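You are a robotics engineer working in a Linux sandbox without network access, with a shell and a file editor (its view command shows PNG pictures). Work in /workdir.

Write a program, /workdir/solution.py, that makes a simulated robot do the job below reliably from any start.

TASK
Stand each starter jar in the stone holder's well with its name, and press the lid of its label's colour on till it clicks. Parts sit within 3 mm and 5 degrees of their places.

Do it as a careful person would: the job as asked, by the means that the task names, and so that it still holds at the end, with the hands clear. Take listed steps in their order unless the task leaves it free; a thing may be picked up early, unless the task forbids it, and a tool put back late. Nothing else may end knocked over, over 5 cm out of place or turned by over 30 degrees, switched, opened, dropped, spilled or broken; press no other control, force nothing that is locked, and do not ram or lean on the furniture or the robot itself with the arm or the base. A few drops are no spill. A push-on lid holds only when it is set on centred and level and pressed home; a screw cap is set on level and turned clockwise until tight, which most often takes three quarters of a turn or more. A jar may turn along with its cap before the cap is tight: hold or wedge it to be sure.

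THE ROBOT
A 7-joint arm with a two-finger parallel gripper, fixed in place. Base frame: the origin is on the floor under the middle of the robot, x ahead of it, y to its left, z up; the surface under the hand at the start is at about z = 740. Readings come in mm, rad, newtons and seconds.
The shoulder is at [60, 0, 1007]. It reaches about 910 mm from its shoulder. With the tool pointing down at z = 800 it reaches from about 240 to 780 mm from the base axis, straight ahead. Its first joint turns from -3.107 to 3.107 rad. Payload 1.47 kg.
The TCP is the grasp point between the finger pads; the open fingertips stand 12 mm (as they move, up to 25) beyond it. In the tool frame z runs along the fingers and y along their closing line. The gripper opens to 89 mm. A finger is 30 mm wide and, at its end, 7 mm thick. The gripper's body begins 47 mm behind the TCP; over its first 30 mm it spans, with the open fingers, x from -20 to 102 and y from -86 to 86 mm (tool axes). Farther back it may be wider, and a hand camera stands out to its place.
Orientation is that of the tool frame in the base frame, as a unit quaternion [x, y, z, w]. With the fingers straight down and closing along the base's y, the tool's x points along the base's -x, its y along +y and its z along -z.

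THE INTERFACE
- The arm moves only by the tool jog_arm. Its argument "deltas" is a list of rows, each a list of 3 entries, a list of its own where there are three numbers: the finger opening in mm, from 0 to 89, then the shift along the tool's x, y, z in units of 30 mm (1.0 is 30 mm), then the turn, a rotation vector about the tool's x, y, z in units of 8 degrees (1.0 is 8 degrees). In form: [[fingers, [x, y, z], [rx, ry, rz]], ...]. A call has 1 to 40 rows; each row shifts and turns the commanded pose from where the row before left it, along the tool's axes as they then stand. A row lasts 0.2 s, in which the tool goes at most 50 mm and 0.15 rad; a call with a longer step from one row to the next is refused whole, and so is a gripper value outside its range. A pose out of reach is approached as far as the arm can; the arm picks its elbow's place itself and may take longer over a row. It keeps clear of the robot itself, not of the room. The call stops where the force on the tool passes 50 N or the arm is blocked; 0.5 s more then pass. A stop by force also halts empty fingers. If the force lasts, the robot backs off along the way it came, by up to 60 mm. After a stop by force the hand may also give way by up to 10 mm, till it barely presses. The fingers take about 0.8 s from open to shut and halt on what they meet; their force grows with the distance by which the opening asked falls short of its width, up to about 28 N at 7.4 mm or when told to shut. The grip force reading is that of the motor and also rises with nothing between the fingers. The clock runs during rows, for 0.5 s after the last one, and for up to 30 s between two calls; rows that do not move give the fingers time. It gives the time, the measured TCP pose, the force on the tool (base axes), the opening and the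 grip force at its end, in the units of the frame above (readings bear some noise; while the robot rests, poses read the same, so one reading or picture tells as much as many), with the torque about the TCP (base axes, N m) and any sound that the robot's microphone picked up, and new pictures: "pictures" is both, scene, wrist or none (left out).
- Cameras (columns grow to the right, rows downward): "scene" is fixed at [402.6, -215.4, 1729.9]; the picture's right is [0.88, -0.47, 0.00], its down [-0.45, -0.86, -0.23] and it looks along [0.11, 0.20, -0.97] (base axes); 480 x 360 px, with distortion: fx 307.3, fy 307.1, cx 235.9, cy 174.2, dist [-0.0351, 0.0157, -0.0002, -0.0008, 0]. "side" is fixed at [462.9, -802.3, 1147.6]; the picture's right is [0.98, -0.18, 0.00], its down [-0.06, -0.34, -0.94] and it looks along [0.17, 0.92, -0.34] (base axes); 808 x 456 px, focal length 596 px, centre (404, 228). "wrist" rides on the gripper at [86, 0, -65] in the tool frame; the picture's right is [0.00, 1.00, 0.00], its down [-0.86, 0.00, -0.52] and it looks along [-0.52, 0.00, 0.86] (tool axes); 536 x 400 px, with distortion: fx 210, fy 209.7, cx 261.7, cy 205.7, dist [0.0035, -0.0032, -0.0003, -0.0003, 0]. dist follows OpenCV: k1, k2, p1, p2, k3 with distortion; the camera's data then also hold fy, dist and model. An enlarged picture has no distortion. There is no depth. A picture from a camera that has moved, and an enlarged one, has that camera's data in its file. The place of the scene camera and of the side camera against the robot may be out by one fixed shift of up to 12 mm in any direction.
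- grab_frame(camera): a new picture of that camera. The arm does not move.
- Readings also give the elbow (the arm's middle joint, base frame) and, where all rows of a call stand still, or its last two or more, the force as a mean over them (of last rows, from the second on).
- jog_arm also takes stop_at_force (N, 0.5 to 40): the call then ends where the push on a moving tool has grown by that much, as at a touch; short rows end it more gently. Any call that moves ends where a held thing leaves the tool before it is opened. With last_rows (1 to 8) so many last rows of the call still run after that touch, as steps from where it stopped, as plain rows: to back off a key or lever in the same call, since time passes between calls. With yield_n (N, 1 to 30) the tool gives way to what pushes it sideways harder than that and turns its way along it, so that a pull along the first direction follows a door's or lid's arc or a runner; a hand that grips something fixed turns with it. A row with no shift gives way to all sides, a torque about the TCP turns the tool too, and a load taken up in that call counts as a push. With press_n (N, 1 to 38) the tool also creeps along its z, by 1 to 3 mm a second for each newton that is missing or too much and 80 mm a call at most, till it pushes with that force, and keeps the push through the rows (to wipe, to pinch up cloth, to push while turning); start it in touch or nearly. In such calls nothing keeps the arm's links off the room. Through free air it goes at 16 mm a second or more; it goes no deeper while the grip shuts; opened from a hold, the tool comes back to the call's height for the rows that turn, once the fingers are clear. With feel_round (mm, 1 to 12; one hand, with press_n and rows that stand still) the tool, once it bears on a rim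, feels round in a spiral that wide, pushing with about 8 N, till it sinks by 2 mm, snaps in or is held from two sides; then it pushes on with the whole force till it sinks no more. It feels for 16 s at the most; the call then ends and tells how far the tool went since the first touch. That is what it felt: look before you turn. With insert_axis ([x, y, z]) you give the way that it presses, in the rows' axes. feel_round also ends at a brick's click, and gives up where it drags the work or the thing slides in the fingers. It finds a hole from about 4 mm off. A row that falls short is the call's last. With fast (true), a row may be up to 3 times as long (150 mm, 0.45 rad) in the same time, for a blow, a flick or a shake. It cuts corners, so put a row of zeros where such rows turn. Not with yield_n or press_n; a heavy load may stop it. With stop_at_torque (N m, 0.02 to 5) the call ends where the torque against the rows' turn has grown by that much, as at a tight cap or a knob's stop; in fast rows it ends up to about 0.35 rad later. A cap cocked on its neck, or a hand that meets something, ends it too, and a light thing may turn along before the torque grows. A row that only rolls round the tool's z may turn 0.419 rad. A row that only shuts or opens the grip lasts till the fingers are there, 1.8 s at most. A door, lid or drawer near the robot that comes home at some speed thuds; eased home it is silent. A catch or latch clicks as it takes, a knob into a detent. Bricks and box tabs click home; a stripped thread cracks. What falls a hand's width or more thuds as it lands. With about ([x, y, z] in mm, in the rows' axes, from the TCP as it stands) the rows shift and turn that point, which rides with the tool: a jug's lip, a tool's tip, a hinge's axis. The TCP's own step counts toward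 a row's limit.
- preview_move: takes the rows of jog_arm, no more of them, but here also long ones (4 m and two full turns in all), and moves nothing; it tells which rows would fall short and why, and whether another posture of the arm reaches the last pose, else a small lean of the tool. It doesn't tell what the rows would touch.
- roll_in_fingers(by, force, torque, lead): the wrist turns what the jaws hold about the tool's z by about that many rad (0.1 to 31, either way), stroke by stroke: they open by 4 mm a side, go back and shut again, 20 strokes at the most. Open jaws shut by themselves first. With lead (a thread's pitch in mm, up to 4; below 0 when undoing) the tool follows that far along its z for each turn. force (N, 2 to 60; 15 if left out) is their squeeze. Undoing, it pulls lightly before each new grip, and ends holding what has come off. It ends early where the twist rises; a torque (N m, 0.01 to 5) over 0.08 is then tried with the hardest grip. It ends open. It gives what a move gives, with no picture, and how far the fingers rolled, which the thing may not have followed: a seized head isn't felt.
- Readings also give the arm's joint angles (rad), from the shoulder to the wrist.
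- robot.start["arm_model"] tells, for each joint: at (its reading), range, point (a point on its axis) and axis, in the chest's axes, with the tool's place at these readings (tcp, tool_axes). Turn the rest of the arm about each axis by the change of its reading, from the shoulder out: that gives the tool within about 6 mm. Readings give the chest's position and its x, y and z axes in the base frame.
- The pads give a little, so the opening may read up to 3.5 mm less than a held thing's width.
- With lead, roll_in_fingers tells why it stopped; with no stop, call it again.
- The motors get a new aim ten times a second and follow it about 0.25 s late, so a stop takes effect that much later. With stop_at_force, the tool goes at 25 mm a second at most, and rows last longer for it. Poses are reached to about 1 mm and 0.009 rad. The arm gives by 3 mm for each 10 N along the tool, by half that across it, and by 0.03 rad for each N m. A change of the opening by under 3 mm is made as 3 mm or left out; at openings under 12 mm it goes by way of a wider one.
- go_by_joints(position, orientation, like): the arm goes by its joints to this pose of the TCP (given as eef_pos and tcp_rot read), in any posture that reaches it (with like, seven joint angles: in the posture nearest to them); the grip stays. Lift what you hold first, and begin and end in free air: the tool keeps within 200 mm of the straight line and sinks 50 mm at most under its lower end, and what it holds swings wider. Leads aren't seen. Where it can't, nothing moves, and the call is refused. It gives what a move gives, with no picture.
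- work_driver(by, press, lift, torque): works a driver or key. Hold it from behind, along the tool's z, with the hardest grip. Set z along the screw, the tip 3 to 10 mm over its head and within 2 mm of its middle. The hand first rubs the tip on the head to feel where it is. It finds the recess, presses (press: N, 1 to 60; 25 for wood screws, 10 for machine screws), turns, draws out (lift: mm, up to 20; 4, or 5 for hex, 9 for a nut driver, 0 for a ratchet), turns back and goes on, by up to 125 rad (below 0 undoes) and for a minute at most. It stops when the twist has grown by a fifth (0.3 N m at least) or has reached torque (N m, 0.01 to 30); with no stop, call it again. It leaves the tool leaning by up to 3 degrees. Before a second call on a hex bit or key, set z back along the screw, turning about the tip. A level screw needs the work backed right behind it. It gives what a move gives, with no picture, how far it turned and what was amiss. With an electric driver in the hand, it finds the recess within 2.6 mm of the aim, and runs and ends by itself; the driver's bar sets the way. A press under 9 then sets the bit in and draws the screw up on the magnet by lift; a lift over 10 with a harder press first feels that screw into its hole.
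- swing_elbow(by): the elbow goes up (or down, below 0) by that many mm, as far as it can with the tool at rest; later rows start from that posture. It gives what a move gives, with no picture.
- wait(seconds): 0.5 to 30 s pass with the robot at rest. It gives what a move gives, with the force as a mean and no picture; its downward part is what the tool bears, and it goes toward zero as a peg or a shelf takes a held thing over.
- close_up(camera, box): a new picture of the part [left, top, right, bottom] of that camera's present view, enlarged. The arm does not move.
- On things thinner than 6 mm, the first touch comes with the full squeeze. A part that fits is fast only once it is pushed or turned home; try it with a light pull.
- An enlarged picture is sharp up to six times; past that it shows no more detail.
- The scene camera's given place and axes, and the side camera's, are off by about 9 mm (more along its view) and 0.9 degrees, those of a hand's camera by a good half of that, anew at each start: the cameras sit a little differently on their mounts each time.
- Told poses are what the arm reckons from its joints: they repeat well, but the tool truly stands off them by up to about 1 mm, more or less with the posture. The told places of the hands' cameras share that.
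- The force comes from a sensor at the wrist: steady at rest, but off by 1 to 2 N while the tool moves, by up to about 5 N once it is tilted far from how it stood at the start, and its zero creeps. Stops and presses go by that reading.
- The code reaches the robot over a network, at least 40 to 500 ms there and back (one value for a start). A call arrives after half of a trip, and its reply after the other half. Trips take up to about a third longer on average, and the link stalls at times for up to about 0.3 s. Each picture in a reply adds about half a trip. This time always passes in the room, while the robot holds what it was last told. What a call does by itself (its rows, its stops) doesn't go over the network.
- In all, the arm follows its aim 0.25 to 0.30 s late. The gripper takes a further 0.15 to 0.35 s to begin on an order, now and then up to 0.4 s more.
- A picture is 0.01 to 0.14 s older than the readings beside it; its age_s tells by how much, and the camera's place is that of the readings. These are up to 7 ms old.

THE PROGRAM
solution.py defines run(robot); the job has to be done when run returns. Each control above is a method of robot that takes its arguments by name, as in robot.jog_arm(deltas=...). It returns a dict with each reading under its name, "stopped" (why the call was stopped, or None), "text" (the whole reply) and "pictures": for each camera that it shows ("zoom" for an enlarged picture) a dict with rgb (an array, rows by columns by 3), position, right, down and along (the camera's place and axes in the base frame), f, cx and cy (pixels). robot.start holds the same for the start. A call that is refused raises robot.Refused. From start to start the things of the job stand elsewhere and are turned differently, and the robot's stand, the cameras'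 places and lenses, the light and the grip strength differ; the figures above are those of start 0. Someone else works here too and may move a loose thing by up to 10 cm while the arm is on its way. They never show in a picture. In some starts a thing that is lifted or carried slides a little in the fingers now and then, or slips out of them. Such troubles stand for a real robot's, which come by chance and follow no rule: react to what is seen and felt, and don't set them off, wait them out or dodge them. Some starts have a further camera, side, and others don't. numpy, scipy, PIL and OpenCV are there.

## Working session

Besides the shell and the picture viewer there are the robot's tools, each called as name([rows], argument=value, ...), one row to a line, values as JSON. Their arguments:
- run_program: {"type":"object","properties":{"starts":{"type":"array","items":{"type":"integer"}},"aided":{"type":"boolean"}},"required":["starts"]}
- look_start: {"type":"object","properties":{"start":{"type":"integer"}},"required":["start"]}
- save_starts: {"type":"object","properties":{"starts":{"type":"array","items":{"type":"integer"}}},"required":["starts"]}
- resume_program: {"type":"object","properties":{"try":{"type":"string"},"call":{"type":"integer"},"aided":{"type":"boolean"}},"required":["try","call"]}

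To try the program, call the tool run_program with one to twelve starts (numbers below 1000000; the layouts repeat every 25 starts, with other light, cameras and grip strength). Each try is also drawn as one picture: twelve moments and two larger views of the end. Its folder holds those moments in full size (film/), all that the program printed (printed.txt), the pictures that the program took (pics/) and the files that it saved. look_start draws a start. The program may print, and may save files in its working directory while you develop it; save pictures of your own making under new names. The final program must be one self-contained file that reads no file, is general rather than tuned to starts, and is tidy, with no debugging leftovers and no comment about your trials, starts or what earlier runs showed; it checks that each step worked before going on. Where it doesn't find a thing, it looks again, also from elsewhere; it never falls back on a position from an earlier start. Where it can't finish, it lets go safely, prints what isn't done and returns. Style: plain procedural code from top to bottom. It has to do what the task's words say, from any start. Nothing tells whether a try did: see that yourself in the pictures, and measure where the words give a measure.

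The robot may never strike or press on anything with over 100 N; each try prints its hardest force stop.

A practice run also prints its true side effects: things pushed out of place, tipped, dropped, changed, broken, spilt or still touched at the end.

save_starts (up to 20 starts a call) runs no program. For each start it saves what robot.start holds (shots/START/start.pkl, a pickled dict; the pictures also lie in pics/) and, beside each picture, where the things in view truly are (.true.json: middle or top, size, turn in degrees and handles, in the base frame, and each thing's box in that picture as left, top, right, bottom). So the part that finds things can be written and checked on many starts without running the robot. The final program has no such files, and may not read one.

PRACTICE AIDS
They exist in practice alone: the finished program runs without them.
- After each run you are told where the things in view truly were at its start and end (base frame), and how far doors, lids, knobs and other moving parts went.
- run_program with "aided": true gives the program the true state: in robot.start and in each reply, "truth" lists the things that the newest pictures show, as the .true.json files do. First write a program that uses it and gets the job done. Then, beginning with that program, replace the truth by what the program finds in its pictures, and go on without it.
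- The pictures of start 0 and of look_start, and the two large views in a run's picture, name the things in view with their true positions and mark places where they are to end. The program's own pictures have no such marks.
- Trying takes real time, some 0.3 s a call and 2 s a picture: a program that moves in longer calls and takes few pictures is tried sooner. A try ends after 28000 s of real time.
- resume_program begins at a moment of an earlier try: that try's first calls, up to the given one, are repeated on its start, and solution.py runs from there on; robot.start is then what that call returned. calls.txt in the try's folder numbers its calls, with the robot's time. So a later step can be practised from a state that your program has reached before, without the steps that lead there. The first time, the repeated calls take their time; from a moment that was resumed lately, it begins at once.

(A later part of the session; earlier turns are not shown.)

```bash
cd /workdir && cat src/d_task.py
```

```text
# ---------------------------------------------------------------- finding things

def survey_pose(job, azimuth, radius, height, lean):
    place = SHOULDER + radius * level(np.radians(azimuth))
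    return np.array([place[0], place[1], job.table + height, np.radians(azimuth), np.radians(lean)])


def survey_views(job, attempt):
    """Pictures of the whole table; later attempts look from other places and more closely."""
    size, views = np.array(job.lens["rgb"].shape[1::-1]), []
    for station in SURVEY_STATIONS[attempt]:
        if job.holder is None:
            move(job, survey_pose(job, *station))
        else:
            travel(job, survey_pose(job, *station))
        views.append(make_view(job, job.robot.grab_frame(camera="wrist")["pictures"]["wrist"]))
        for corner in itertools.product((0, 0.45), (0, 0.3)) if attempt else ():
            views.append(enlarge(job, (*size * corner, *size * np.add(corner, 0.55))))
    return views


def look_at_holder(job, turn, lean, distance):
    """A picture of the whole holder, from as near the pose asked as the arm gets."""
    pose = np.r_[0, 0, 0, bearing(job.holder) + turn, lean]
    pose[:3] = job.holder[:3] - tool_axes(pose) @ (CAMERA_PLACE + distance * CAMERA_AXES[:, 2])
    easy = SHOULDER + 480 * level(bearing(job.holder))
    while np.linalg.norm(easy - pose[:3]) > 15:
        if reach_left(pose) > 15 and room(job, pose, hand_points(WIDE_OPEN)) > 30:
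            break
        pose = shifted(pose, 15 * unit(easy - pose[:3]))
    travel(job, pose)
    corners = holder_corners(job.holder)
    return look(job, np.vstack([corners, corners + 70 * UP]))


def find_holder(job, views):
    """Measures the holder, and on it the camera's mount, unless it is known and has stayed in place."""
    holder, slots = spot_holder(views, job.table + HOLDER_SIZE[2])
    if holder is None:
        return
    if job.calibrated and np.linalg.norm(label_middles(holder) - label_middles(job.holder), axis=1).max() < 12:
        return
    job.holder, job.slots = holder, slots
    balance_colours(job, views)
    calibrate(job, views)
    job.leaflet = spot_leaflet(job, views)
    views += [look_at_holder(job, *side) for side in ((-1.5, 0.0, 290), (0.0, 0.45, 250), (1.5, 0.0, 290))]
    job.calibrated = calibrate(job, views) > 0.25
    for thing in job.things.values():
        if thing.placed:
            thing.base = seat_of(job, thing)


def find_parts(job, views):
    """Updates the poses of the loose jars and lids that the views show; a lost one may have fallen over."""
    jars = spot_jars(job, views)
    for (kind, colour), thing in job.things.items():
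        if thing.placed:
            continue
        score, base = spot_lid(job, views, colour) if kind == "lid" else (float(colour in jars), jars.get(colour))
        axis = UP
        if thing.setbacks or thing.base is None and score < GOOD_LIKENESS[kind]:
            upright = [0 if base is None else LIKENESS[kind](view, view.loose[colour], base, UP) for view in views]
            fallen = spot_fallen(job, views, thing)
            if fallen[0] > best_views(upright, 3) + 0.6 / (1 + thing.setbacks):
                score, base, axis = fallen
        if score > (0.8 if thing.base is not None else GOOD_LIKENESS[kind]):
            thing.base, thing.axis = base, axis


def survey(job):
    """Looks over the table until the holder, the leaflet and the parts that are missing are found."""
    job.grip = WIDE_OPEN
    first = survey_pose(job, *SURVEY_STATIONS[0][0])
    if job.holder is not None:
        try:
            move(job, *find_route(job, first))
        except Setback:
            move(job, np.r_[job.pose[:2], first[2], job.pose[3:]])
    take_posture(job, first)
    for attempt in range(len(SURVEY_STATIONS)):
        views = survey_views(job, attempt)
        find_holder(job, views)
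        if job.calibrated:
            leaflet = spot_leaflet(job, views)
            job.leaflet = job.leaflet if leaflet is None else leaflet
            for view in views:
                mark_loose(job, view)
            job.table_views = views
            find_parts(job, views)
            if job.leaflet is not None and all(t.base is not None or t.given_up for t in job.things.values()):
                break
    if not job.calibrated:
        raise Setback("the holder can't be made out")
    job.in_doubt = False


def is_settled(job, thing):
    """Whether the thing stands flat on ground of a known height."""
    gap = middle_of(thing)[2] - HEIGHT[thing.kind] / 2 - ground(job, thing.kind, thing.base[None])[0]
    on_jar = thing.kind == "lid" and thing.base[2] > job.holder[2] + 20
    return abs(thing.axis[2]) > 0.998 and abs(gap) < 2 and not on_jar


def measure_resting(job, view, thing):
    """Refines the pose of a thing that is not held. Returns how well the view shows it there, or 0.

    A jar that lies on its side shows too few edges for that; it keeps its pose and counts as unsure.
    """
    if is_settled(job, thing):
        return measure(view, thing, np.eye(3), (3, 3, 0.4), dough=2)
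    if thing.kind == "lid" or thing.axis[2] > 0.85:
        return measure(view, thing, np.eye(3), (4, 4, 4), (0.1, 0.1, 0.1))
    return 0.5


def locate(job, thing):
    """Finds the thing from the present pose, at or near where it was. Returns whether it did."""
    view = look(job, box_round(thing, 22))
    mask, settled = view.masks[thing.colour], is_settled(job, thing)
    if measure_resting(job, view, thing) < SURE_SHARE[thing.kind]:
        if settled:
            bases = square_round(job, thing.kind, thing.base, 16, 1)
            score, thing.base, thing.axis = *peak(bases, LIKENESS[thing.kind](view, mask, bases, UP)), UP
        else:
            axes = np.repeat([thing.axis, *(level(angle) for angle in np.radians(range(0, 360, 10)))], 2, axis=0)
            start = np.tile(middle_of(thing), (len(axes), 1)), axes
            score, thing.base, thing.axis = search_pose(job, [view], [mask], thing, *start, 0.2)
        if score < GOOD_LIKENESS[thing.kind] or not measure_resting(job, view, thing):
            return False
    if thing.kind == "lid":
        tell_sides(view, thing)
    elif settled:
        mark_loose(job, view)
        colour, lead = band_colour([view], thing.base)
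        return colour == thing.colour or lead < 0.3
    return True


def measure_held(job):
    """Measures how the held part lies in the fingers, in which it may have slid or tipped.

    Returns the picture, which also shows what is under the part, or None if the part can't be made out.
    """
    thing = job.held
    under = np.r_[thing.base[:2], job.holder[2]] + CORNERS * [75, 75, 0]
    view = look(job, np.vstack([box_round(thing, 12), under]))
    doubts = view.tool, (3, 2, 3), (0.004, 0.06, 0)
    agreed = measure(view, thing, *doubts)
    if agreed < SURE_SHARE[thing.kind]:
        steps = np.array(list(itertools.product(np.arange(-18, 19, 2.0), np.arange(-14, 27, 2.0),
                                                np.radians(np.arange(-30, 31, 5.0)))))
        turns = Rotation.from_rotvec(steps[:, 2:] * view.tool[:, 1])
        bases = view.tcp + turns.apply(thing.base - view.tcp) + steps[:, :2] @ view.tool[:, ::2].T
        axes = turns.apply(thing.axis)
        scores = LIKENESS[thing.kind](view, view.masks[thing.colour], bases, axes)
        best = np.argmax(scores - 0.004 * np.linalg.norm(steps * [1, 1, 50], axis=1))
        slid = SimpleNamespace(**vars(thing) | {"base": bases[best], "axis": axes[best]})
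        if measure(view, slid, *doubts) > agreed:
            thing.base, thing.axis = slid.base, slid.axis
        elif not agreed:
            return None
    thing.base_in_hand, thing.axis_in_hand = (thing.base - view.tcp) @ view.tool, thing.axis @ view.tool
    return view


# ---------------------------------------------------------------- choosing poses

def upright_lean(axis_in_hand):
    """The lean of the hand at which a thing that lies so in the fingers is upright."""
    return np.arctan2(axis_in_hand[0], -axis_in_hand[2])


def resting_pitch(lean, slack=1e-3):
    """The most upright pitch at which a thing of this upright lean can be set down."""
    return next(pitch for pitch in (0, np.pi / 2, -np.pi / 2, np.pi)
                if LEAST_LEAN - slack <= wrapped(lean - pitch) <= MOST_LEAN + slack)


def grasp_pose(job, kind, base, axis, heading, lean):
    """The hand's pose that has a jar or lid of this pose between the finger pads."""
    pose = np.r_[base + JAR_GRASP_HEIGHT * axis, heading, lean]
    tool, tip = tool_axes(pose), tip_length(2 * RADIUS[kind])
    if kind == "lid":
        face = axis if axis @ tool[:, 2] < 0 else -axis
        slope = upright_lean(face @ tool)
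        nip = np.array([-13 * np.clip(slope / np.radians(40), -1, 1), 0.0, tip])
        depth = 2.5 + (FINGER_HALF - abs(nip[0])) * abs(np.sin(slope))
        pose[:3] = base + axis * HEIGHT["lid"] / 2 + face * (depth - HEIGHT["lid"] / 2) - tool @ nip
    pose[2] = max(pose[2], job.table + 2.5 + tip * np.cos(lean) + FINGER_HALF * abs(np.sin(lean)))
    return pose


def worth_of(job, pose, opening, rise, apart_from):
    """How good a pose is, in mm, for its room, its reach and its roll; below 0 it won't do."""
    reach = min(reach_left(pose), reach_left(shifted(pose, rise * UP)))
    if reach < 4:
        return -np.inf
    gap = room(job, pose, hand_points(opening), apart_from)
    return min(gap, 6 + (gap - 6) / 2, 14) + min(reach, 14) / 4 - 4.5 - abs(pose[3] - bearing(pose))


def headings_for(base, axis):
    if abs(axis[2]) > 0.975:
        return bearing(base) + np.radians(np.arange(-120, 121, 10))
    return [bearing(base) + wrapped(np.arctan2(axis[1], axis[0]) + back - bearing(base)) for back in (0, np.pi)]


def best_seating(job, thing, lean):
    """The worth and the heading of the best pose of this lean for holding the thing at its seat."""
    seat, pair = seat_of(job, thing), (thing, job.things["jar", thing.colour])
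    return max((worth_of(job, grasp_pose(job, thing.kind, seat, UP, heading, lean), RELEASE_OPENING, 60, pair), heading)
               for heading in headings_for(seat, UP))


def choose_grasp(job, thing, base, axis):
    """The grasp that gets the thing furthest. Returns its rank, pose and opening, or None.

    Rank 0 goes straight to the seat; 1 to 3 let the thing be set down upright, on its side or upside down.
    """
    seating = {step: best_seating(job, thing, np.radians(5 * step))[0] for step in range(5)}
    ranks = [[], [], [], []]
    for heading, lean in itertools.product(headings_for(base, axis), np.linspace(LEAST_LEAN, MOST_LEAN, 20)):
        pose = grasp_pose(job, thing.kind, base, axis, heading, lean)
        upright = upright_lean(axis @ tool_axes(pose))
        ease = seating.get(round(np.degrees(upright) / 5), -1)
        if ease > 0:
            ranks[0].append((pose, ease))
        ranks[1 + round(abs(resting_pitch(upright)) / (np.pi / 2))].append((pose, 0))
    for rank, poses in enumerate(ranks):
        options = [(worth + ease - 14 * abs(pose[4]) + opening / 4, pose, opening)
                   for (pose, ease), opening in itertools.product(poses, (78.0, 66.0))
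                   if (worth := worth_of(job, pose, opening, 100, [thing])) > 0]
        if options:
            return rank, *max(options, key=lambda option: option[0])[1:]
    return None


def pose_for_held(job, base, heading):
    """The hand's pose that has the held thing upright with its underside at base."""
    pose = np.r_[base, heading, upright_lean(job.held.axis_in_hand)]
    return shifted(pose, -tool_axes(pose) @ job.held.base_in_hand)


def resting_pose(job, spot, heading):
    """The hand's pose that has the held thing resting on the spot, as upright as it can be."""
    lean = upright_lean(job.held.axis_in_hand)
    pose = np.r_[spot, heading, np.clip(wrapped(lean - resting_pitch(lean, 0.14)), LEAST_LEAN, MOST_LEAN)]
    points = load_points(job) @ tool_axes(pose).T
    return shifted(pose, -np.r_[points[:, :2].mean(0), points[:, 2].min()])


def free_spot(job):
    """A bare spot of the table and a heading for setting the held thing down, so that it is easy to take again."""
    thing, options = job.held, []
    wanted = round(abs(resting_pitch(upright_lean(thing.axis_in_hand), 0.14)) / (np.pi / 2))
    ring = np.array([60 * level(angle) for angle in np.radians(np.arange(0, 360, 30))])
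    spots = [np.r_[(SHOULDER + radius * level(azimuth))[:2], job.table]
             for radius in range(380, 661, 35) for azimuth in np.radians(np.arange(-50, 36, 4))]
    for spot in sorted(spots, key=lambda place: np.linalg.norm(place - thing.base)):
        bare = sum(sample(view, view.masks["wood"], spot + ring) for view in job.table_views)
        if bare.min() == 0 or clearance(job, spot[None] + 8 * UP)[0] < 80:
            continue
        for heading in sorted(bearing(spot) + np.radians(np.arange(-75, 76, 25)), key=lambda h: abs(h - job.pose[3])):
            pose = resting_pose(job, spot, heading)
            if worth_of(job, pose, 78.0, 100, [thing]) > 4:
                tool = tool_axes(pose)
                grasp = choose_grasp(job, thing, pose[:3] + tool @ thing.base_in_hand, tool @ thing.axis_in_hand)
                options.append((4 if grasp is None else grasp[0], len(options), spot, heading))
                break
        if options and (options[-1][0] <= wanted or len(options) > 15):
            break
    if not options:
        raise Setback("there is no free spot on the table")
    return min(options)[2:]


# ---------------------------------------------------------------- taking and setting down

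def look_pose(job, grasp):
    """A pose straight over the grasp, with the fingers clear of everything."""
    pose = shifted(grasp, 80 * UP)
    while room(job, pose, hand_points(job.grip)) < 17 and pose[2] < grasp[2] + 160:
        pose = shifted(pose, 10 * UP)
    return pose


def look_over(job, thing):
    """Moves over the thing and measures it there. Returns the rank and the pose of the grasp for it."""
    for _ in range(4):
        grasp = choose_grasp(job, thing, thing.base, thing.axis)
        if grasp is None:
            raise Setback(f"there is no room to take the {title(thing)}")
        rank, pose, job.grip = grasp
        middle, axis = middle_of(thing), thing.axis
        travel(job, look_pose(job, pose))
        if not locate(job, thing):
            thing.base = None
            raise Setback(f"the {title(thing)} is not where it was")
        if np.linalg.norm(middle_of(thing) - middle) < 7 and thing.axis @ axis > 0.99:
            return rank, grasp_pose(job, thing.kind, thing.base, thing.axis, *pose[3:])
    raise Setback(f"the pictures of the {title(thing)} do not agree")


def pick_up(job, thing, grasp):
    """Lowers the open fingers round the thing and, if it is still there, takes it and lifts it a little."""
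    middle, opening = middle_of(thing), job.grip
    move(job, np.r_[grasp[:2], job.pose[2], grasp[3:]])
    if feel_to(job, 5, grasp):
        move(job, shifted(job.pose, UP))
    view = look(job, box_round(thing, 10))
    in_place = measure_resting(job, view, thing) and np.linalg.norm(middle_of(thing) - middle) < 5
    if job.pose[2] > grasp[2] + 5 or not in_place:
        let_go(job, opening)
        raise Setback(f"the fingers did not get round the {title(thing)}")
    set_fingers(job, 0)
    if abs(job.reading["opening"] - 2 * RADIUS[thing.kind]) > 4:
        let_go(job, opening)
        raise Setback(f"the fingers did not close on the {title(thing)}")
    job.held = thing
    thing.base_in_hand = (thing.base - view.tcp) @ view.tool * [1, 0, 1]
    thing.axis_in_hand = unit(thing.axis @ view.tool * [1, 0, 1])
    move(job, shifted(job.pose, 10 * UP))


def set_down(job):
    """Puts the held thing on a free spot of the table."""
    thing = job.held
    spot, heading = free_spot(job)
    travel(job, resting_pose(job, spot + (CARRY_HEIGHT[thing.kind] + 2) * UP, heading))
    if thing.kind == "lid" or thing.axis @ job.axes[:, 2] < -0.8:
        measure_held(job)
    if not feel_to(job, 3, resting_pose(job, spot + 15 * UP, heading), resting_pose(job, spot - 20 * UP, heading)):
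        raise Setback(f"the {title(thing)} did not meet the table")
    middle, thing.axis = come_to_rest(job, thing.kind, middle_of(thing), thing.axis)
    thing.base = middle - thing.axis * HEIGHT[thing.kind] / 2
    let_go(job, 78)


# ---------------------------------------------------------------- seating jars and lids

def look_at_held(job):
    view = measure_held(job)
    if view is None:
        raise Setback(f"the {title(job.held)} can't be made out in the fingers")
    return view


def line_up(job, target):
    """Brings the held thing upright with its underside at the target. Returns the miss that is left."""
    thing = job.held
    for step in range(6):
        error = target - thing.base
        pitch = np.arcsin(thing.axis @ level(job.pose[3]))
        if step == 5 or np.linalg.norm(error[:2]) < 0.6 and abs(error[2]) < 2 and abs(pitch) < np.radians(1.2):
            return error * [1, 1, 0]
        move(job, shifted(job.pose, error) if abs(pitch) < np.radians(0.8) else pose_for_held(job, target, job.pose[3]))
        look_at_held(job)


def carry_over(job, rim):
    """Carries the held thing to a little over the middle of the rim that it is to enter."""
    lean = upright_lean(job.held.axis_in_hand)
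    worth, heading = best_seating(job, job.held, lean)
    if worth < -1 or not -0.2 < lean < 0.45:
        raise Setback(f"the {title(job.held)} can't reach its seat as it is held")
    travel(job, pose_for_held(job, rim + 18 * UP, heading))


def measure_rim(job, view):
    """The middle of the rim, of a well or of a jar, that the held thing is to enter."""
    holder, jar = measure_holder(job, view), job.things["jar", job.held.colour]
    if holder is not None:
        well = on_holder(holder, [slot_x(job.slots.index(jar.colour)), WELL_OFFSET, 0])
        if jar is job.held:
            return well
        jar.base = well - WELL_DEPTH * UP
    if jar is not job.held and (measure(view, jar, np.eye(3), (1, 1, 0.4), dough=0.5) or holder is not None):
        return jar.base + HEIGHT["jar"] * UP
    job.calibrated = False
    raise Setback("the holder is not where it was")


def lower_into(job, rim, depth):
    """Lowers the held thing through the rim until it rests on its seat, this far below.

    If it meets the rim, it is lifted, measured again and tried a little to one side or the other.
    """
    thing = job.held
    for offset in SEATING_OFFSETS:
        carry_over(job, rim)
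        rim = measure_rim(job, look_at_held(job))
        miss = line_up(job, rim + 4 * UP + turned(job.pose[3]) @ np.r_[offset, 0])
        over = shifted(job.pose, miss - UP)
        if feel_to(job, 4, over, shifted(over, -(depth + 12) * UP)) and thing.base[2] < rim[2] - depth + 6:
            return
    raise Setback(f"the {title(thing)} does not go onto its seat")


def press_down(job, force):
    """Presses straight down, then eases off, so that the hand won't dive when it is free again.

    The aim lies a little toward the robot, since the arm gives outward.
    """
    aim = unit(-UP - 0.25 * level(bearing(job.pose)))
    for push in (force, 2):
        stand_still(job, 8, press_n=push, insert_axis=(job.axes.T @ aim).tolist())


def press_on_top(job, lid):
    """Presses on the middle of the lid with the shut fingers."""
    corner = job.axes @ [-FINGER_HALF * np.clip(job.pose[4] / 0.05, -1, 1), 0, tip_length(0)]
    set_fingers(job, 0)
    move(job, np.r_[lid.base + (HEIGHT["lid"] + 14) * UP - corner, job.pose[3:]])
    if feel_to(job, 4, shifted(job.pose, -20 * UP)):
        press_down(job, 36)
    move(job, shifted(job.pose, 40 * UP))
    set_fingers(job, RELEASE_OPENING)


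def is_seated(job, thing):
    return np.linalg.norm(thing.base - seat_of(job, thing)) < 3.5 and thing.axis[2] > np.cos(np.radians(5))


def release_on_seat(job):
    thing = job.held
    thing.base, thing.axis = np.r_[thing.base[:2], seat_of(job, thing)[2]], UP
    let_go(job, RELEASE_OPENING)


def confirm_seated(job, thing):
    if not (locate(job, thing) and is_seated(job, thing)):
        thing.base = None
        raise Setback(f"the {title(thing)} has not stayed on its seat")
    thing.placed = True


def seat_jar(job, jar):
    lower_into(job, well_top(job, jar.colour), WELL_DEPTH)
    release_on_seat(job)
    confirm_seated(job, jar)


def seat_lid(job, lid):
    clicks = job.clicks
    lower_into(job, job.things["jar", lid.colour].base + HEIGHT["jar"] * UP, HEIGHT["jar"] - LID_SEAT)
    press_down(job, 25)
    release_on_seat(job)
    if job.clicks == clicks:
        press_on_top(job, lid)
    if job.clicks == clicks:
        raise Setback(f"the {title(lid)} did not click")
    confirm_seated(job, lid)


# ---------------------------------------------------------------- the job

def try_lid(job, lid, grasp):
    """Takes a lid that may be on its jar. It is fast if the jar comes along, which then goes back into its well."""
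    seated, tare = is_seated(job, lid), borne_weight(job)
    pick_up(job, lid, grasp)
    if borne_weight(job) - tare < JAR_WEIGHT / 2 + LID_WEIGHT:
        return
    if seated:
        feel_to(job, 4, shifted(job.pose, -20 * UP))
        release_on_seat(job)
    else:
        job.held = jar = job.things["jar", lid.colour]
        jar.base_in_hand, jar.axis_in_hand = lid.base_in_hand - LID_SEAT * lid.axis_in_hand, lid.axis_in_hand
        follow_hand(job)
        jar.placed, lid.base = False, None
        seat_jar(job, jar)
        lid.base, lid.axis = seat_of(job, lid), UP
    confirm_seated(job, lid)


def advance(job, thing):
    """Takes the thing to its seat or, if it lies badly, to where it is easier to take."""
    rank, grasp = look_over(job, thing)
    if thing.kind == "lid" and thing.base[2] > job.table + HEIGHT["lid"] + 5:
        try_lid(job, thing, grasp)
    elif is_seated(job, thing):
        thing.placed = True
    else:
        pick_up(job, thing, grasp)
    if thing.placed:
        return
    if rank > 0:
        set_down(job)
    elif thing.kind == "jar":
        seat_jar(job, thing)
    else:
        seat_lid(job, thing)


def finish(job, thing):
    """Works on the thing until it is in its place, with a fresh look after each setback."""
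    for _ in range(12):
        try:
            if job.held is not None:
                set_down(job)
            if job.in_doubt or thing.base is None:
                survey(job)
            if thing.base is None:
                break
            advance(job, thing)
        except (Setback, job.robot.Refused) as trouble:
            print(f"Looking again: {trouble}.")
            job.in_doubt, thing.setbacks = True, thing.setbacks + 1
        if thing.placed:
            return
    thing.given_up = True


def check_work(job):
    """Looks at the holder; what is not seen on its seat counts as loose again."""
    job.grip = WIDE_OPEN
    unseen = {key for key, thing in job.things.items() if thing.placed}
    for side in ((0.0, 0.45, 280), (-1.2, 0.1, 300), (1.2, 0.1, 300)):
        view = look_at_holder(job, *side)
        for (kind, colour), thing in job.things.items():
            if LIKENESS[kind](view, view.masks[colour], seat_of(job, thing), UP) > GOOD_LIKENESS[kind]:
                unseen -= {(kind, colour), ("jar", colour)}
        if not unseen:
            return
    for key in unseen:
        job.things[key].placed, job.things[key].base = False, None


def withdraw(job):
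    """Lowers what is still held onto whatever is under it, and takes the hand away."""
    if job.held is not None:
        feel_to(job, 3, np.r_[job.pose[:2], job.table, job.pose[3:]])
        let_go(job, 78)
    move(job, np.r_[job.pose[:2], max(job.pose[2], job.table + 220), job.pose[3:]], survey_pose(job, *REST_STATION))


def run(robot):
    job = SimpleNamespace(robot=robot, lens=robot.start["pictures"]["wrist"], mount=np.zeros(6), gains=np.ones(3),
                          calibrated=False, in_doubt=True, table=740.0, holder=None, slots=COLOURS, leaflet=None,
                          grip=WIDE_OPEN, held=None, clicks=0)
    job.things = {(kind, colour): SimpleNamespace(kind=kind, colour=colour, base=None, axis=UP, placed=False,
                                                  given_up=False, setbacks=0, dough=DOUGH_HEIGHT)
                  for kind in ("lid", "jar") for colour in COLOURS}
    take_reading(job, robot.start)
    try:
        for _ in range(3):
            for kind, colour in itertools.product(("jar", "lid"), COLOURS):
                thing = job.things[kind, colour]
                if not thing.placed and not thing.given_up and (kind == "jar" or job.things["jar", colour].placed):
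                    finish(job, thing)
            if not job.calibrated or job.held is not None:
                break
            done = sum(thing.placed for thing in job.things.values())
            check_work(job)
            if done == sum(thing.placed for thing in job.things.values()):
                break
    except (Setback, robot.Refused) as trouble:
        print(f"Stopping: {trouble}.")
    try:
        withdraw(job)
    except (Setback, robot.Refused) as trouble:
        print(f"The hand could not be taken away: {trouble}.")
    undone = [title(thing) for thing in job.things.values() if not thing.placed]
    print("Not in place: " + ", ".join(undone) + "." if undone else "All jars stand in their wells with their lids on.")
```

```bash
cd /workdir && cat src/b_see.py
```

```text
# ---------------------------------------------------------------- pictures

def make_view(job, picture):
    """A wrist picture with its calibrated camera, its colour masks and its edge tones."""
    view = SimpleNamespace(picture=picture, size=np.array(picture["rgb"].shape[1::-1]))
    view.told_origin = np.array(picture["position"], float)
    view.told_axes = np.column_stack([picture["right"], picture["down"], picture["along"]])
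    view.tool = view.told_axes @ CAMERA_AXES.T
    view.tcp = view.told_origin - view.tool @ CAMERA_PLACE
    set_mount(view, job.mount)
    set_colours(view, job.gains)
    return view


def set_colours(view, gains):
    image = cv2.GaussianBlur((view.picture["rgb"] * gains).astype(np.float32), (0, 0), 0.7)
    hue, strength, value = cv2.split(cv2.cvtColor(image / 255, cv2.COLOR_RGB2HSV))
    strength = strength * (strength * value > 0.05)
    view.masks = {
        "red": ((hue < 14) | (hue > 335)) & (strength > 0.33),
        "yellow": (hue < 66) & ((hue > 38) & (strength > 0.4) | (hue > 33) & (strength > 0.6)),
        "green": (hue > 75) & (hue < 175) & (strength > 0.15),
        "blue": (hue > 195) & (hue < 255) & (strength > 0.2),
        "pale": (value > 0.35) & (strength < 0.24),
        "wood": (hue > 14) & (hue < 36) & (strength > 0.27),
    }
    r, g, b = cv2.split(image)
    view.tones = {"red": r + b - 2 * g, "yellow": 1.5 * g - b - 0.5 * r, "green": 2 * g - r - b, "blue": b - r,
                  "bright": (r + g + b) / 2, "dim": -(r + g + b) / 3, "white": image.min(-1)}


def set_mount(view, mount):
    view.origin = view.told_origin + view.told_axes @ mount[:3]
    view.axes = view.told_axes @ Rotation.from_rotvec(mount[3:]).as_matrix()


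def project(view, points):
    picture = view.picture
    local = (points - view.origin) @ view.axes
    flat = local[..., :2] / np.maximum(local[..., 2:], 1.0)
    if "dist" in picture:
        square = np.minimum((flat ** 2).sum(-1, keepdims=True), 3.0)
        flat = flat * (1 + picture["dist"][0] * square + picture["dist"][1] * square ** 2)
    focal = [picture["f"], picture.get("fy", picture["f"])]
    return flat * focal + [picture["cx"] - 0.5, picture["cy"] - 0.5]


def at_height(view, pixel, z):
    """Where the ray through a pixel meets the height z, or None if it looks too flat."""
    picture = view.picture
    flat = (np.asarray(pixel) + 0.5 - [picture["cx"], picture["cy"]]) / picture["f"]
    ray = unit(view.axes @ np.r_[flat, 1.0])
    return view.origin + ray * (z - view.origin[2]) / ray[2] if ray[2] < -0.25 else None


def sample(view, mask, points):
    """The values of a mask or tone at these points in space; 0 outside of the picture."""
    pixels = np.rint(project(view, points)).astype(int)
    inside = ((pixels >= 0) & (pixels < view.size)).all(-1)
    pixels = np.clip(pixels, 0, view.size - 1)
    return mask[pixels[..., 1], pixels[..., 0]] * inside.astype(np.float32)


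def blob_places(view, mask, z):
    """The middles of the mask's blobs, taken to lie at the height z."""
    joined = cv2.morphologyEx(mask.astype(np.uint8), cv2.MORPH_CLOSE, np.ones((3, 3), np.uint8))
    _, _, stats, middles = cv2.connectedComponentsWithStats(joined)
    areas = stats[1:, cv2.CC_STAT_AREA]
    largest = [i for i in np.argsort(-areas)[:25] if areas[i] >= 6]
    places = [at_height(view, middles[1 + i], z) for i in largest]
    return [place for place in places if place is not None]


def blank(view, mask, points):
    """Clears the part of the mask that these points span."""
    hull = cv2.convexHull(np.clip(project(view, points), -5000, 5000).astype(np.int32))
    cv2.fillConvexPoly(mask, hull, 0)


# ---------------------------------------------------------------- fitting outlines to edges

def find_edges(view, points, outward, tone, reach):
    """Searches across a curve in space for the steepest fall of a tone.

    Returns the edge pixels, their normals scaled to mm per pixel, and which of them count.
    """
    pixels = project(view, points)
    along = unit(np.gradient(pixels, axis=0))
    normals = np.column_stack([-along[:, 1], along[:, 0]])
    normals *= np.sign((normals * (project(view, points + outward) - pixels)).sum(1))[:, None]
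    scale = view.picture["f"] / np.linalg.norm(points.mean(0) - view.origin)
    steps = np.arange(-1, 1.001, 0.5 / np.ceil(max(2.5, reach * scale))) * np.ceil(max(2.5, reach * scale))
    lines = pixels[:, None] + steps[:, None] * normals[:, None]
    profile = map_coordinates(view.tones[tone], [lines[..., 1], lines[..., 0]], order=1, cval=np.nan)
    fall = np.nan_to_num(profile[:, :-2] - profile[:, 2:])
    peak, rows = np.clip(fall.argmax(1), 1, fall.shape[1] - 2), np.arange(len(pixels))
    before, top, after = (fall[rows, peak + k] for k in (-1, 0, 1))
    fine = np.clip(0.5 * (before - after) / np.minimum(before - 2 * top + after, -1e-6), -1, 1)
    edges = pixels + normals * (steps[peak + 1] + 0.5 * fine)[:, None]
    return edges, normals / scale, top > 3.0


def fit_outline(views, outline, guess, spread, reaches):
    """Fits the values that outline(view, values) turns into curves to the edges in the views.

    spread tells how far each value may be from its guess; reaches are the ever narrower search
    widths. Returns the values and, for each curve, the share of it that lies on an edge.
    """
    values, spread = np.array(guess, float), np.array(spread, float)
    for reach in reaches:
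        found = [[find_edges(view, *curve, reach) for curve in outline(view, values)] for view in views]
        counts = np.concatenate([good for curves in found for _, _, good in curves])

        def misses(trial):
            return np.concatenate([
                ((project(view, curve[0]) - edges) * normals).sum(1)
                for view, curves in zip(views, found)
                for curve, (edges, normals, _) in zip(outline(view, trial), curves)])

        now = misses(values)
        slopes = np.column_stack([(misses(values + 1e-3 * step) - now) * 1e3 for step in np.diag(spread)])
        change, soft = np.zeros(len(values)), max(0.25, reach / 4)
        for _ in range(6):
            weights = counts / (1 + ((now + slopes @ change) / soft) ** 2) / (3 * soft) ** 2
            change = -np.linalg.solve(slopes.T @ (weights[:, None] * slopes) + np.eye(len(values)),
                                      slopes.T @ (weights * now) + (values - guess) / spread)
        values = values + change * spread
    close = counts & (np.abs(misses(values)) < 0.6)
    ends = np.cumsum([len(good) for curves in found for _, _, good in curves])
    return values, np.array([part.mean() for part in np.split(close, ends[:-1])])


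# ---------------------------------------------------------------- the holder and the leaflet

def on_holder(holder, local):
    """Points of the holder's top, given from its middle. A holder is (x, y, top, yaw)."""
    return holder[:3] + np.asarray(local, float) @ turned(holder[3]).T


def slot_x(slot):
    return (slot - 1.5) * WELL_PITCH


def well_top(job, colour):
    return on_holder(job.holder, [slot_x(job.slots.index(colour)), WELL_OFFSET, 0.0])


def seat_of(job, thing):
    """Where the thing's underside is to end."""
    return well_top(job, thing.colour) + ((LID_SEAT if thing.kind == "lid" else 0) - WELL_DEPTH) * UP


def holder_corners(holder):
    return on_holder(holder, (CORNERS - UP) * HOLDER_SIZE / 2)


def holder_outline(holder, slots, wells):
    """The edges of the labels, and perhaps those of the wells."""
    curves, axes = [], turned(holder[3])
    run = np.linspace(-0.8, 0.8, 9)[:, None]
    ring = np.array([level(angle) for angle in np.linspace(0, 2 * np.pi, 29, endpoint=False)])
    for slot, colour in enumerate(slots):
        x = slot_x(slot)
        for side in np.array([[1, 0], [-1, 0], [0, 1], [0, -1]]):
            flat = (side + run * side[::-1]) * LABEL_HALF + [x, LABEL_OFFSET]
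            local = np.column_stack([flat, np.full(len(flat), LABEL_RISE)])
            curves.append((on_holder(holder, local), axes[:, :2] @ side, colour))
        if wells:
            curves.append((on_holder(holder, ring * WELL_RADIUS + [x, WELL_OFFSET, 0]), ring @ axes.T, "dim"))
    return curves


def label_middles(holder):
    return on_holder(holder, [[slot_x(slot), LABEL_OFFSET, LABEL_RISE] for slot in range(4)])


def bare_stone(holder):
    return on_holder(holder, [[slot_x(gap - 0.5), y, 0] for gap in range(5) for y in (-37, -12, 12, 40)])


def spot_holder(views, top):
    """Looks for four coloured labels in a row on pale stone. Returns the holder and their order."""
    patch = np.array([[x, y, 0] for x in (-26, -13, 0, 13, 26) for y in (-8, 8)])
    labels = np.array([patch + [slot_x(slot), LABEL_OFFSET, 0] for slot in range(4)])
    best = (0.5, None, None)
    for view in views:
        places = [(colour, place) for colour in COLOURS for place in blob_places(view, view.masks[colour], top)]
        for (colour, first), (other, second) in itertools.permutations(places, 2):
            apart = np.linalg.norm(second - first) / WELL_PITCH
            gaps = int(round(apart))
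            if colour == other or gaps not in (2, 3) or abs(apart / gaps - 1) > 0.07:
                continue
            yaw = np.arctan2(*(second - first)[1::-1])
            for slot in range(4 - gaps):
                middle = (first + second) / 2 - turned(yaw) @ [slot_x(slot + gaps / 2), LABEL_OFFSET, 0]
                holder = np.r_[middle, yaw]
                cover = np.array([sample(view, view.masks[c], on_holder(holder, labels)).mean(1) for c in COLOURS])
                slots = [COLOURS[i] for i in cover.argmax(0)]
                score = cover.max(0).mean() * sample(view, view.masks["pale"], bare_stone(holder)).mean()
                if len(set(slots)) == 4 and cover.max(0).min() > 0.2 and score > best[0]:
                    best = (score, holder, slots)
    return best[1:]


def balance_colours(job, views):
    """Takes the camera's colour cast out, so that the holder's stone looks grey."""
    greys = np.array([np.concatenate([sample(view, view.picture["rgb"][..., channel], bare_stone(job.holder))
                                      for view in views]) for channel in range(3)]).T
    greys = greys[(greys.min(1) > 70) & (greys.max(1) < 250)]
    if len(greys) > 8:
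        job.gains = np.median(greys.mean(1, keepdims=True) / greys, axis=0)
    for view in views:
        set_colours(view, job.gains)


def calibrate(job, views):
    """Fits the camera's mount and the holder together. Returns the share of edges that agree."""
    guess, spread = np.r_[job.mount, job.holder], np.array([6, 6, 6, 0.01, 0.01, 0.01, 20, 20, 8, 0.1])
    sightings = [(view, *spot_holder([view], job.holder[2])) for view in views]
    sightings = [(view, project(view, label_middles(holder))) for view, holder, slots in sightings
                 if slots == job.slots and np.linalg.norm(holder[:2] - job.holder[:2]) < 60]

    def label_misses(steps):
        values, misses = guess + steps * spread, [steps]
        for view, pixels in sightings:
            set_mount(view, values[:6])
            scale = view.picture["f"] / np.linalg.norm(job.holder[:3] - view.origin)
            misses.append((project(view, label_middles(values[6:])) - pixels).ravel() / (2 * scale))
        return np.concatenate(misses)

    def outline(view, values, wells):
        set_mount(view, values[:6])
        return holder_outline(values[6:], job.slots, wells)

    values = guess + spread * least_squares(label_misses, np.zeros(10), loss="soft_l1").x
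    values, _ = fit_outline(views, lambda view, trial: outline(view, trial, False), values, spread, (6, 4.5, 3))
    values, shares = fit_outline(views, lambda view, trial: outline(view, trial, True), values, spread, (2, 1.2))
    job.mount, job.holder, job.table = values[:6], values[6:], values[8] - HOLDER_SIZE[2]
    for view in views:
        set_mount(view, job.mount)
    return shares.mean()


def measure_holder(job, view):
    """The holder as this view shows it, or None if it isn't where it was."""
    holder, shares = fit_outline([view], lambda _, trial: holder_outline(trial, job.slots, True),
                                 job.holder, [2, 2, 0.3, 0.006], (4, 2, 1.2))
    sides, wells = shares.reshape(4, 5)[:, :4], shares.reshape(4, 5)[:, 4]
    return holder if sides.sum() / 4 + wells.sum() > 0.8 else None


def on_leaflet(leaflets, table, across, up):
    """Points on the faces of leaflets (x, y, yaw), which are given by the middles of their feet."""
    x, y, yaw = (np.asarray(leaflets)[..., k, None] for k in range(3))
    back = up * np.sin(LEAFLET_LEAN)
    return np.stack([x + back * np.cos(yaw) - across * np.sin(yaw), y + back * np.sin(yaw) + across * np.cos(yaw),
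                     table + up * np.cos(LEAFLET_LEAN) + 0 * x], axis=-1)


def leaflet_corners(job):
    length = LEAFLET_HEIGHT / np.cos(LEAFLET_LEAN)
    return on_leaflet(job.leaflet, job.table, np.array([-0.5, 0.5, 0.5, -0.5]) * LEAFLET_WIDTH,
                      np.array([0, 0, length, length]))


def spot_leaflet(job, views):
    """Finds the leaning leaflet by its pale border against the table; None if there is none."""
    def border(inset):
        half, rise = LEAFLET_WIDTH / 2 - inset, np.array([25.0, 60.0, 95.0, 130.0])
        across = np.r_[np.linspace(-190, 190, 12), np.full(4, -half), np.full(4, half)]
        return across, np.r_[np.full(12, inset), rise, rise]

    pale = [view.masks["pale"].astype(np.uint8) for view in views]
    for view, mask in zip(views, pale):
        blank(view, mask, holder_corners(job.holder))
    ranges = (np.arange(600, 1050, 16.0), np.arange(-500, 501, 24.0), np.radians(np.arange(-45, 46, 5.0)))
    for inset, step in ((14, 5.0), (7, 2.0), (4, 1.0)):
        trials = np.stack(np.meshgrid(*ranges), -1).reshape(-1, 3)
        inner, outer = (on_leaflet(trials, job.table, *border(side * inset)) for side in (1, -1))
        scores = sum((sample(view, mask, inner) * sample(view, view.masks["wood"], outer)).mean(1)
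                     for view, mask in zip(views, pale))
        best = trials[scores >= 0.98 * scores.max()].mean(0) if inset < 14 else trials[scores.argmax()]
        near = np.arange(-5, 6) * step
        ranges = (best[0] + near, best[1] + 1.5 * near, best[2] + near / 250)
    return best if scores.max() > 0.5 else None


# ---------------------------------------------------------------- jars and lids

def on_round(view, bases, axes, spots):
    """Points (height, radius, angle from the side that faces the camera) of round things."""
    bases, axes = np.asarray(bases)[..., None, :], np.asarray(axes)[..., None, :]
    toward = view.origin - bases
    front = unit(toward - (toward * axes).sum(-1, keepdims=True) * axes)
    height, radius, angle = (spots[:, k, None] for k in range(3))
    return bases + height * axes + radius * (np.cos(angle) * front + np.sin(angle) * np.cross(axes, front))


def arc(height, radius, start, end, count):
    return np.column_stack([np.full(count, height), np.full(count, radius), np.radians(np.linspace(start, end, count))])


def share(view, mask, bases, axes, *arcs):
    return sample(view, mask, on_round(view, bases, axes, np.vstack(arcs))).mean(-1)


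def face_toward(view, bases, axes):
    """Poses of a lid of the same outline, turned so that the camera looks at its top."""
    away = ((view.origin - bases) * axes).sum(-1, keepdims=True) < HEIGHT["lid"] / 2
    return bases + away * HEIGHT["lid"] * axes, np.where(away, -axes, axes)


def lid_likeness(view, mask, bases, axes):
    """How well a colour mask fits a lid at each of these poses; 1 at best."""
    bases, axes = face_toward(view, bases, axes)
    inside = arc(15, 24.5, 90, 270, 9), arc(15, 14, 0, 300, 6), arc(2.5, 25.5, -80, 80, 7)
    outside = arc(17, 31, 80, 280, 11), arc(-1, 31, -80, 80, 9)
    return share(view, mask, bases, axes, *inside) - share(view, mask, bases, axes, *outside)


def band_share(view, mask, bases, axes):
    return share(view, mask, bases, axes, *(arc(height, RADIUS["jar"], -55, 55, 11) for height in (29.5, 36, 42)))


def dough_likeness(view, bases, axes):
    """How much the view shows a pale disc where the dough's top would be; 1 at best."""
    rings = (on_round(view, bases, axes, arc(DOUGH_HEIGHT, radius, 0, 340, 18)) for radius in (19, 28.5))
    inner, outer = (sample(view, view.tones["white"], ring) for ring in rings)
    return (np.clip((inner - outer) / (0.3 * inner + 1), -1, 1) * (outer > 0)).mean(-1)


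def jar_likeness(view, mask, bases, axes):
    """How well a jar fits at each of these poses: by its dough from above, by its band from the side.

    The full end is told from the empty one by its hue: dough is less red than the table behind glass.
    """
    rise = (unit(view.origin - bases - DOUGH_HEIGHT * axes) * axes).sum(-1)
    steep = np.maximum(rise, 0) ** 2
    beside = [arc(BAND_LOW - 4, 28.5, -50, 50, 7), arc(BAND_HIGH + 4, 26.5, -50, 50, 7), arc(36, 33, -90, 90, 2)]
    side = band_share(view, mask, bases, axes) - sum(share(view, mask, bases, axes, spots) for spots in beside) / 2
    overhang = (DOUGH_RADIUS * np.abs(rise) / np.sqrt(1.05 - rise ** 2))[..., None] * axes
    full = share(view, view.tones["green"], bases, axes, arc(10, 24, -35, 35, 4), arc(15, 24, -35, 35, 4))
    empty = share(view, view.tones["green"], bases + overhang, axes, arc(64, 8, -90, 90, 2), arc(60, 14, -90, 90, 2))
    side -= 0.4 * np.clip(1 - (full - empty) / 6, 0, 1) * (rise < 0.75)
    return side + steep * np.maximum(dough_likeness(view, bases, axes) - side, 0)


LIKENESS = {"jar": jar_likeness, "lid": lid_likeness}


def round_outline(view, kind, colour, base, axis, dough, facing):
    """The edges of a lid, or of a jar's band and dough; facing is half the angle of the visible side."""
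    def curve(spots, step, tone):
        points = on_round(view, base, axis, spots)
        return points, on_round(view, base, axis, spots + step) - points, tone

    if kind == "lid":
        base, axis = face_toward(view, base, axis)
        return [curve(arc(15.5, 27.2, facing + 8, 352 - facing, 48), [0, 1, 0], colour),
                curve(arc(0.5, 27.4, 5 - facing, facing - 5, 32), [0, 1, 0], colour)]
    curves = [curve(arc(dough, DOUGH_RADIUS, 0, 352, 44), [0, 1, 0], "bright")]
    if facing > 40:
        curves += [curve(arc(BAND_LOW, RADIUS["jar"], 8 - facing, facing - 8, 36), [-1, 0, 0], colour),
                   curve(arc(BAND_HIGH, RADIUS["jar"], 8 - facing, facing - 8, 36), [1, 0, 0], colour)]
    return curves


def measure(view, thing, frame, shift, tip=(0, 0, 0), dough=0):
    """Fits a jar or lid to the view, from its known pose. Returns the share of edges that agree.

    shift and tip tell how far it may be off along and about the frame's axes, dough how far
    the height of a jar's dough may be. If the fit is poor, the thing keeps its pose and the share is 0.
    """
    aside = np.linalg.norm(np.cross(view.origin - thing.base, thing.axis))
    facing = max(10.0, np.degrees(np.arccos(min(1.0, RADIUS[thing.kind] / max(aside, 1.0)))))

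    def placed(values):
        axis = Rotation.from_rotvec(frame @ values[3:6]).apply(thing.axis)
        base = middle_of(thing) + frame @ values[:3] - axis * HEIGHT[thing.kind] / 2
        return base, axis, thing.dough + values[6]

    values, shares = fit_outline(
        [view], lambda _, trial: round_outline(view, thing.kind, thing.colour, *placed(trial), facing),
        np.zeros(7), np.maximum(np.r_[shift, tip, dough], 1e-4), (4, 2.5, 1.5, 0.9))
    if shares.mean() < 0.45:
        return 0.0
    thing.base, thing.axis, thing.dough = placed(values)
    return shares.mean()


def tell_sides(view, lid):
    """Turns the lid's axis the right way: its open side shows a light rim round a darker hollow."""
    base, axis = face_toward(view, lid.base, lid.axis)
    rings = (on_round(view, base, axis, arc(HEIGHT["lid"], radius, 90, 270, 15)) for radius in (25.5, 21.5))
    rim, inside = (sample(view, view.tones["bright"], ring) for ring in rings)
    hollow = np.median(rim / np.maximum(inside, 1)) > 1.15
    lid.base, lid.axis = (base + HEIGHT["lid"] * axis, -axis) if hollow else (base, axis)


def band_colour(views, base):
    """The colour of the band of a jar that stands at base, and its lead over the next colour."""
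    weights = []
    for view in views:
        edges = project(view, base + np.outer([BAND_LOW, BAND_HIGH], UP))
        in_view = (edges > 0).all() and (edges < view.size).all()
        weights.append(in_view * min(np.linalg.norm(edges[1] - edges[0]), 10) ** 2)
    shares = np.dot(weights, [[band_share(view, view.loose[c], base, UP) for c in COLOURS] for view in views])
    second, first = np.sort(shares)[-2:] / max(sum(weights), 1)
    return COLOURS[shares.argmax()], first - second


# ---------------------------------------------------------------- searching the table

def mark_loose(job, view):
    """Notes where the view shows each colour apart from the holder's label and the leaflet."""
    view.loose = {}
    for slot, colour in enumerate(job.slots):
        view.loose[colour] = mask = view.masks[colour].astype(np.uint8)
        label = CORNERS * np.r_[LABEL_HALF + 2, 0] + [slot_x(slot), LABEL_OFFSET, 0]
        blank(view, mask, on_holder(job.holder, label))
        if job.leaflet is not None:
            blank(view, mask, leaflet_corners(job))


def ground(job, kind, points):
    """The height at which a jar or lid would rest at these points: on the table, the holder or a seat."""
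    local = (points - job.holder[:3]) @ turned(job.holder[3])
    heights = np.where((np.abs(local[:, :2]) < HOLDER_SIZE[:2] / 2).all(1), job.holder[2], job.table)
    for colour in COLOURS:
        seat = seat_of(job, job.things[kind, colour])
        if kind == "jar" or job.things["jar", colour].placed:
            heights[np.linalg.norm(points[:, :2] - seat[:2], axis=1) < 16] = seat[2]
    return heights


def beyond(*excesses):
    """The distance from a solid, given how far points lie outside of each of its bounds."""
    excesses = np.array(excesses)
    return np.linalg.norm(np.maximum(excesses, 0), axis=0) + np.minimum(excesses.max(0), 0)


def clearance(job, points, apart_from=()):
    """How far each point is from the holder, the leaflet and the jars and lids."""
    local = (points - job.holder[:3]) @ turned(job.holder[3])
    gaps = [beyond(np.abs(local[:, 0]) - HOLDER_SIZE[0] / 2, np.abs(local[:, 1]) - HOLDER_SIZE[1] / 2, local[:, 2])]
    if job.leaflet is not None:
        back, across, up = ((points - np.r_[job.leaflet[:2], job.table]) @ turned(job.leaflet[2])).T
        face = np.maximum(up * np.sin(LEAFLET_LEAN) - back * np.cos(LEAFLET_LEAN), up - LEAFLET_HEIGHT)
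        gaps.append(beyond(face, np.abs(across) - LEAFLET_WIDTH / 2, back - LEAFLET_DEPTH) - 5)
    for thing in job.things.values():
        if thing.base is not None and thing is not job.held and not any(thing is other for other in apart_from):
            offsets = points - middle_of(thing)
            along = offsets @ thing.axis
            aside = np.linalg.norm(offsets - along[:, None] * thing.axis, axis=1)
            gaps.append(beyond(aside - RADIUS[thing.kind], np.abs(along) - HEIGHT[thing.kind] / 2))
    return np.min(gaps, axis=0)


def square_round(job, kind, place, half, step):
    """Resting places in a square round this place."""
    steps = np.arange(-half, half + 0.1, step)
    bases = place + np.stack(np.meshgrid(steps, steps, 0), -1).reshape(-1, 3)
    bases[:, 2] = ground(job, kind, bases)
    return bases


def best_views(scores, count):
    """The mean score in the best few of the views; in the others a thing may be hidden."""
    return np.sort(scores, axis=0)[-count:].mean(0)


def peak(bases, scores):
    best = bases[scores.argmax()]
    return scores.max(), bases[(scores >= scores.max() - 0.03) & (bases[:, 2] == best[2])].mean(0)


def spot_jars(job, views):
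    """Finds upright jars by their dough and tells them apart by their bands. Returns their bases by colour."""
    bases = square_round(job, "jar", np.array([600.0, 0.0, 0.0]), 660, 6)
    bases = bases[(bases[:, 0] > 230) & (np.linalg.norm(bases - SHOULDER, axis=1) < TABLE_REACH)]
    whole = [view for view in views if view.picture["f"] < 1.2 * job.lens["f"]]
    scores = best_views([dough_likeness(view, bases, UP) for view in whole], 2)
    found = {}
    for _ in range(10):
        place = bases[scores.argmax()]
        scores[np.linalg.norm(bases - place, axis=1) < 45] = -1
        near = square_round(job, "jar", place, 8, 1)
        score, base = peak(near, best_views([dough_likeness(view, near, UP) for view in views], 2))
        colour, lead = band_colour(views, base)
        if score > 0.6 and lead > 0.1 and score + lead > found.get(colour, (0,))[0]:
            found[colour] = (score + lead, base)
    for seat in (seat_of(job, job.things["jar", colour]) for colour in COLOURS):
        colour, lead = band_colour(views, seat)
        if lead > 0.3:
            found.setdefault(colour, (lead, seat))
    return {colour: base for colour, (_, base) in found.items()}


def spot_lid(job, views, colour):
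    """Looks for the lid lying flat anywhere in the views. Returns its likeness and its base."""
    best = (0.0, None)
    for view in views:
        for place in blob_places(view, view.loose[colour], job.table + 11)[:4]:
            if np.linalg.norm(place - SHOULDER) < TABLE_REACH:
                bases = square_round(job, "lid", place, 18, 1.5)
                place = peak(bases, lid_likeness(view, view.masks[colour], bases, UP))[1]
                bases = square_round(job, "lid", place, 5, 1)
                scores = best_views([lid_likeness(each, each.masks[colour], bases, UP) for each in views], 2)
                best = max(best, peak(bases, scores), key=lambda option: option[0])
    return best


def come_to_rest(job, kind, middles, axes):
    """The middles and axes with which things of these poses would rest on the table, on an end or on their side."""
    axes = unit(axes * np.where(np.abs(axes[..., 2:]) > 0.7, UP, 1 - UP))
    return middles * (1 - UP) + (job.table + half_extent(kind, axes)) * UP, axes


def search_pose(job, views, masks, thing, middles, axes, loyalty):
    """Narrows trial poses down to the one that looks most like the thing. Returns likeness, base and axis.

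    Every second trial rests on the table; the others need something to lean on. By loyalty, trials
    count less the more they are tipped from the first.
    """
    chance, first = np.random.default_rng(0), axes[0].copy()
    for spread in (8, 6, 4.5, 3.5, 2.5, 1.5, 1, 0.5):
        middles[1::2], axes[1::2] = come_to_rest(job, thing.kind, middles[1::2], axes[1::2])
        bases = middles - axes * HEIGHT[thing.kind] / 2
        scores = best_views([LIKENESS[thing.kind](view, mask, bases, axes) for view, mask in zip(views, masks)], 3)
        rise = middles[:, 2] - half_extent(thing.kind, axes)[:, 2] - job.table
        gaps = clearance(job, middles, [thing])
        doubt = np.maximum(0.001 * rise, -0.03 * rise) + loyalty * np.linalg.norm(np.cross(axes, first), axis=1)
        doubt += gaps < -10
        doubt[::2] += np.where(gaps[::2] < RADIUS[thing.kind] + 10, 0.15, 1.0)
        order = np.argsort(doubt - scores)
        found = scores[order[0]], bases[order[0]], axes[order[0]]
        picks = np.column_stack([np.resize(order[order % 2 == half][:40], 1200) for half in (0, 1)]).ravel()
        middles = middles[picks] + chance.normal(0, spread, (len(picks), 3))
        axes = unit(axes[picks] + chance.normal(0, spread / 30, (len(picks), 3)))
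    return found


def spot_fallen(job, views, thing):
    """Looks for the thing in any pose, anywhere in the views. Returns its likeness, base and axis."""
    masks = [view.loose[thing.colour].copy() for view in views]
    other = job.things["lid" if thing.kind == "jar" else "jar", thing.colour]
    if thing.kind == "jar" and other.base is not None:
        for view, mask in zip(views, masks):
            blank(view, mask, box_round(other, 1))
    places = [place for view, mask in zip(views, masks) for height in range(10, 111, 10)
              for place in blob_places(view, mask, job.table + height)[:3]
              if np.linalg.norm(place - SHOULDER) < TABLE_REACH]
    if not places:
        return 0.0, None, UP
    chance = np.random.default_rng(0)
    middles = chance.choice(np.array(places), 20000) + chance.normal(0, 12, (20000, 3))
    axes = unit(chance.normal(0, 1, (20000, 3)))
    axes[:, 2] = np.abs(axes[:, 2]) * (chance.random(20000) < 0.6)
    return search_pose(job, views, masks, thing, middles, unit(axes), 0.0)
```

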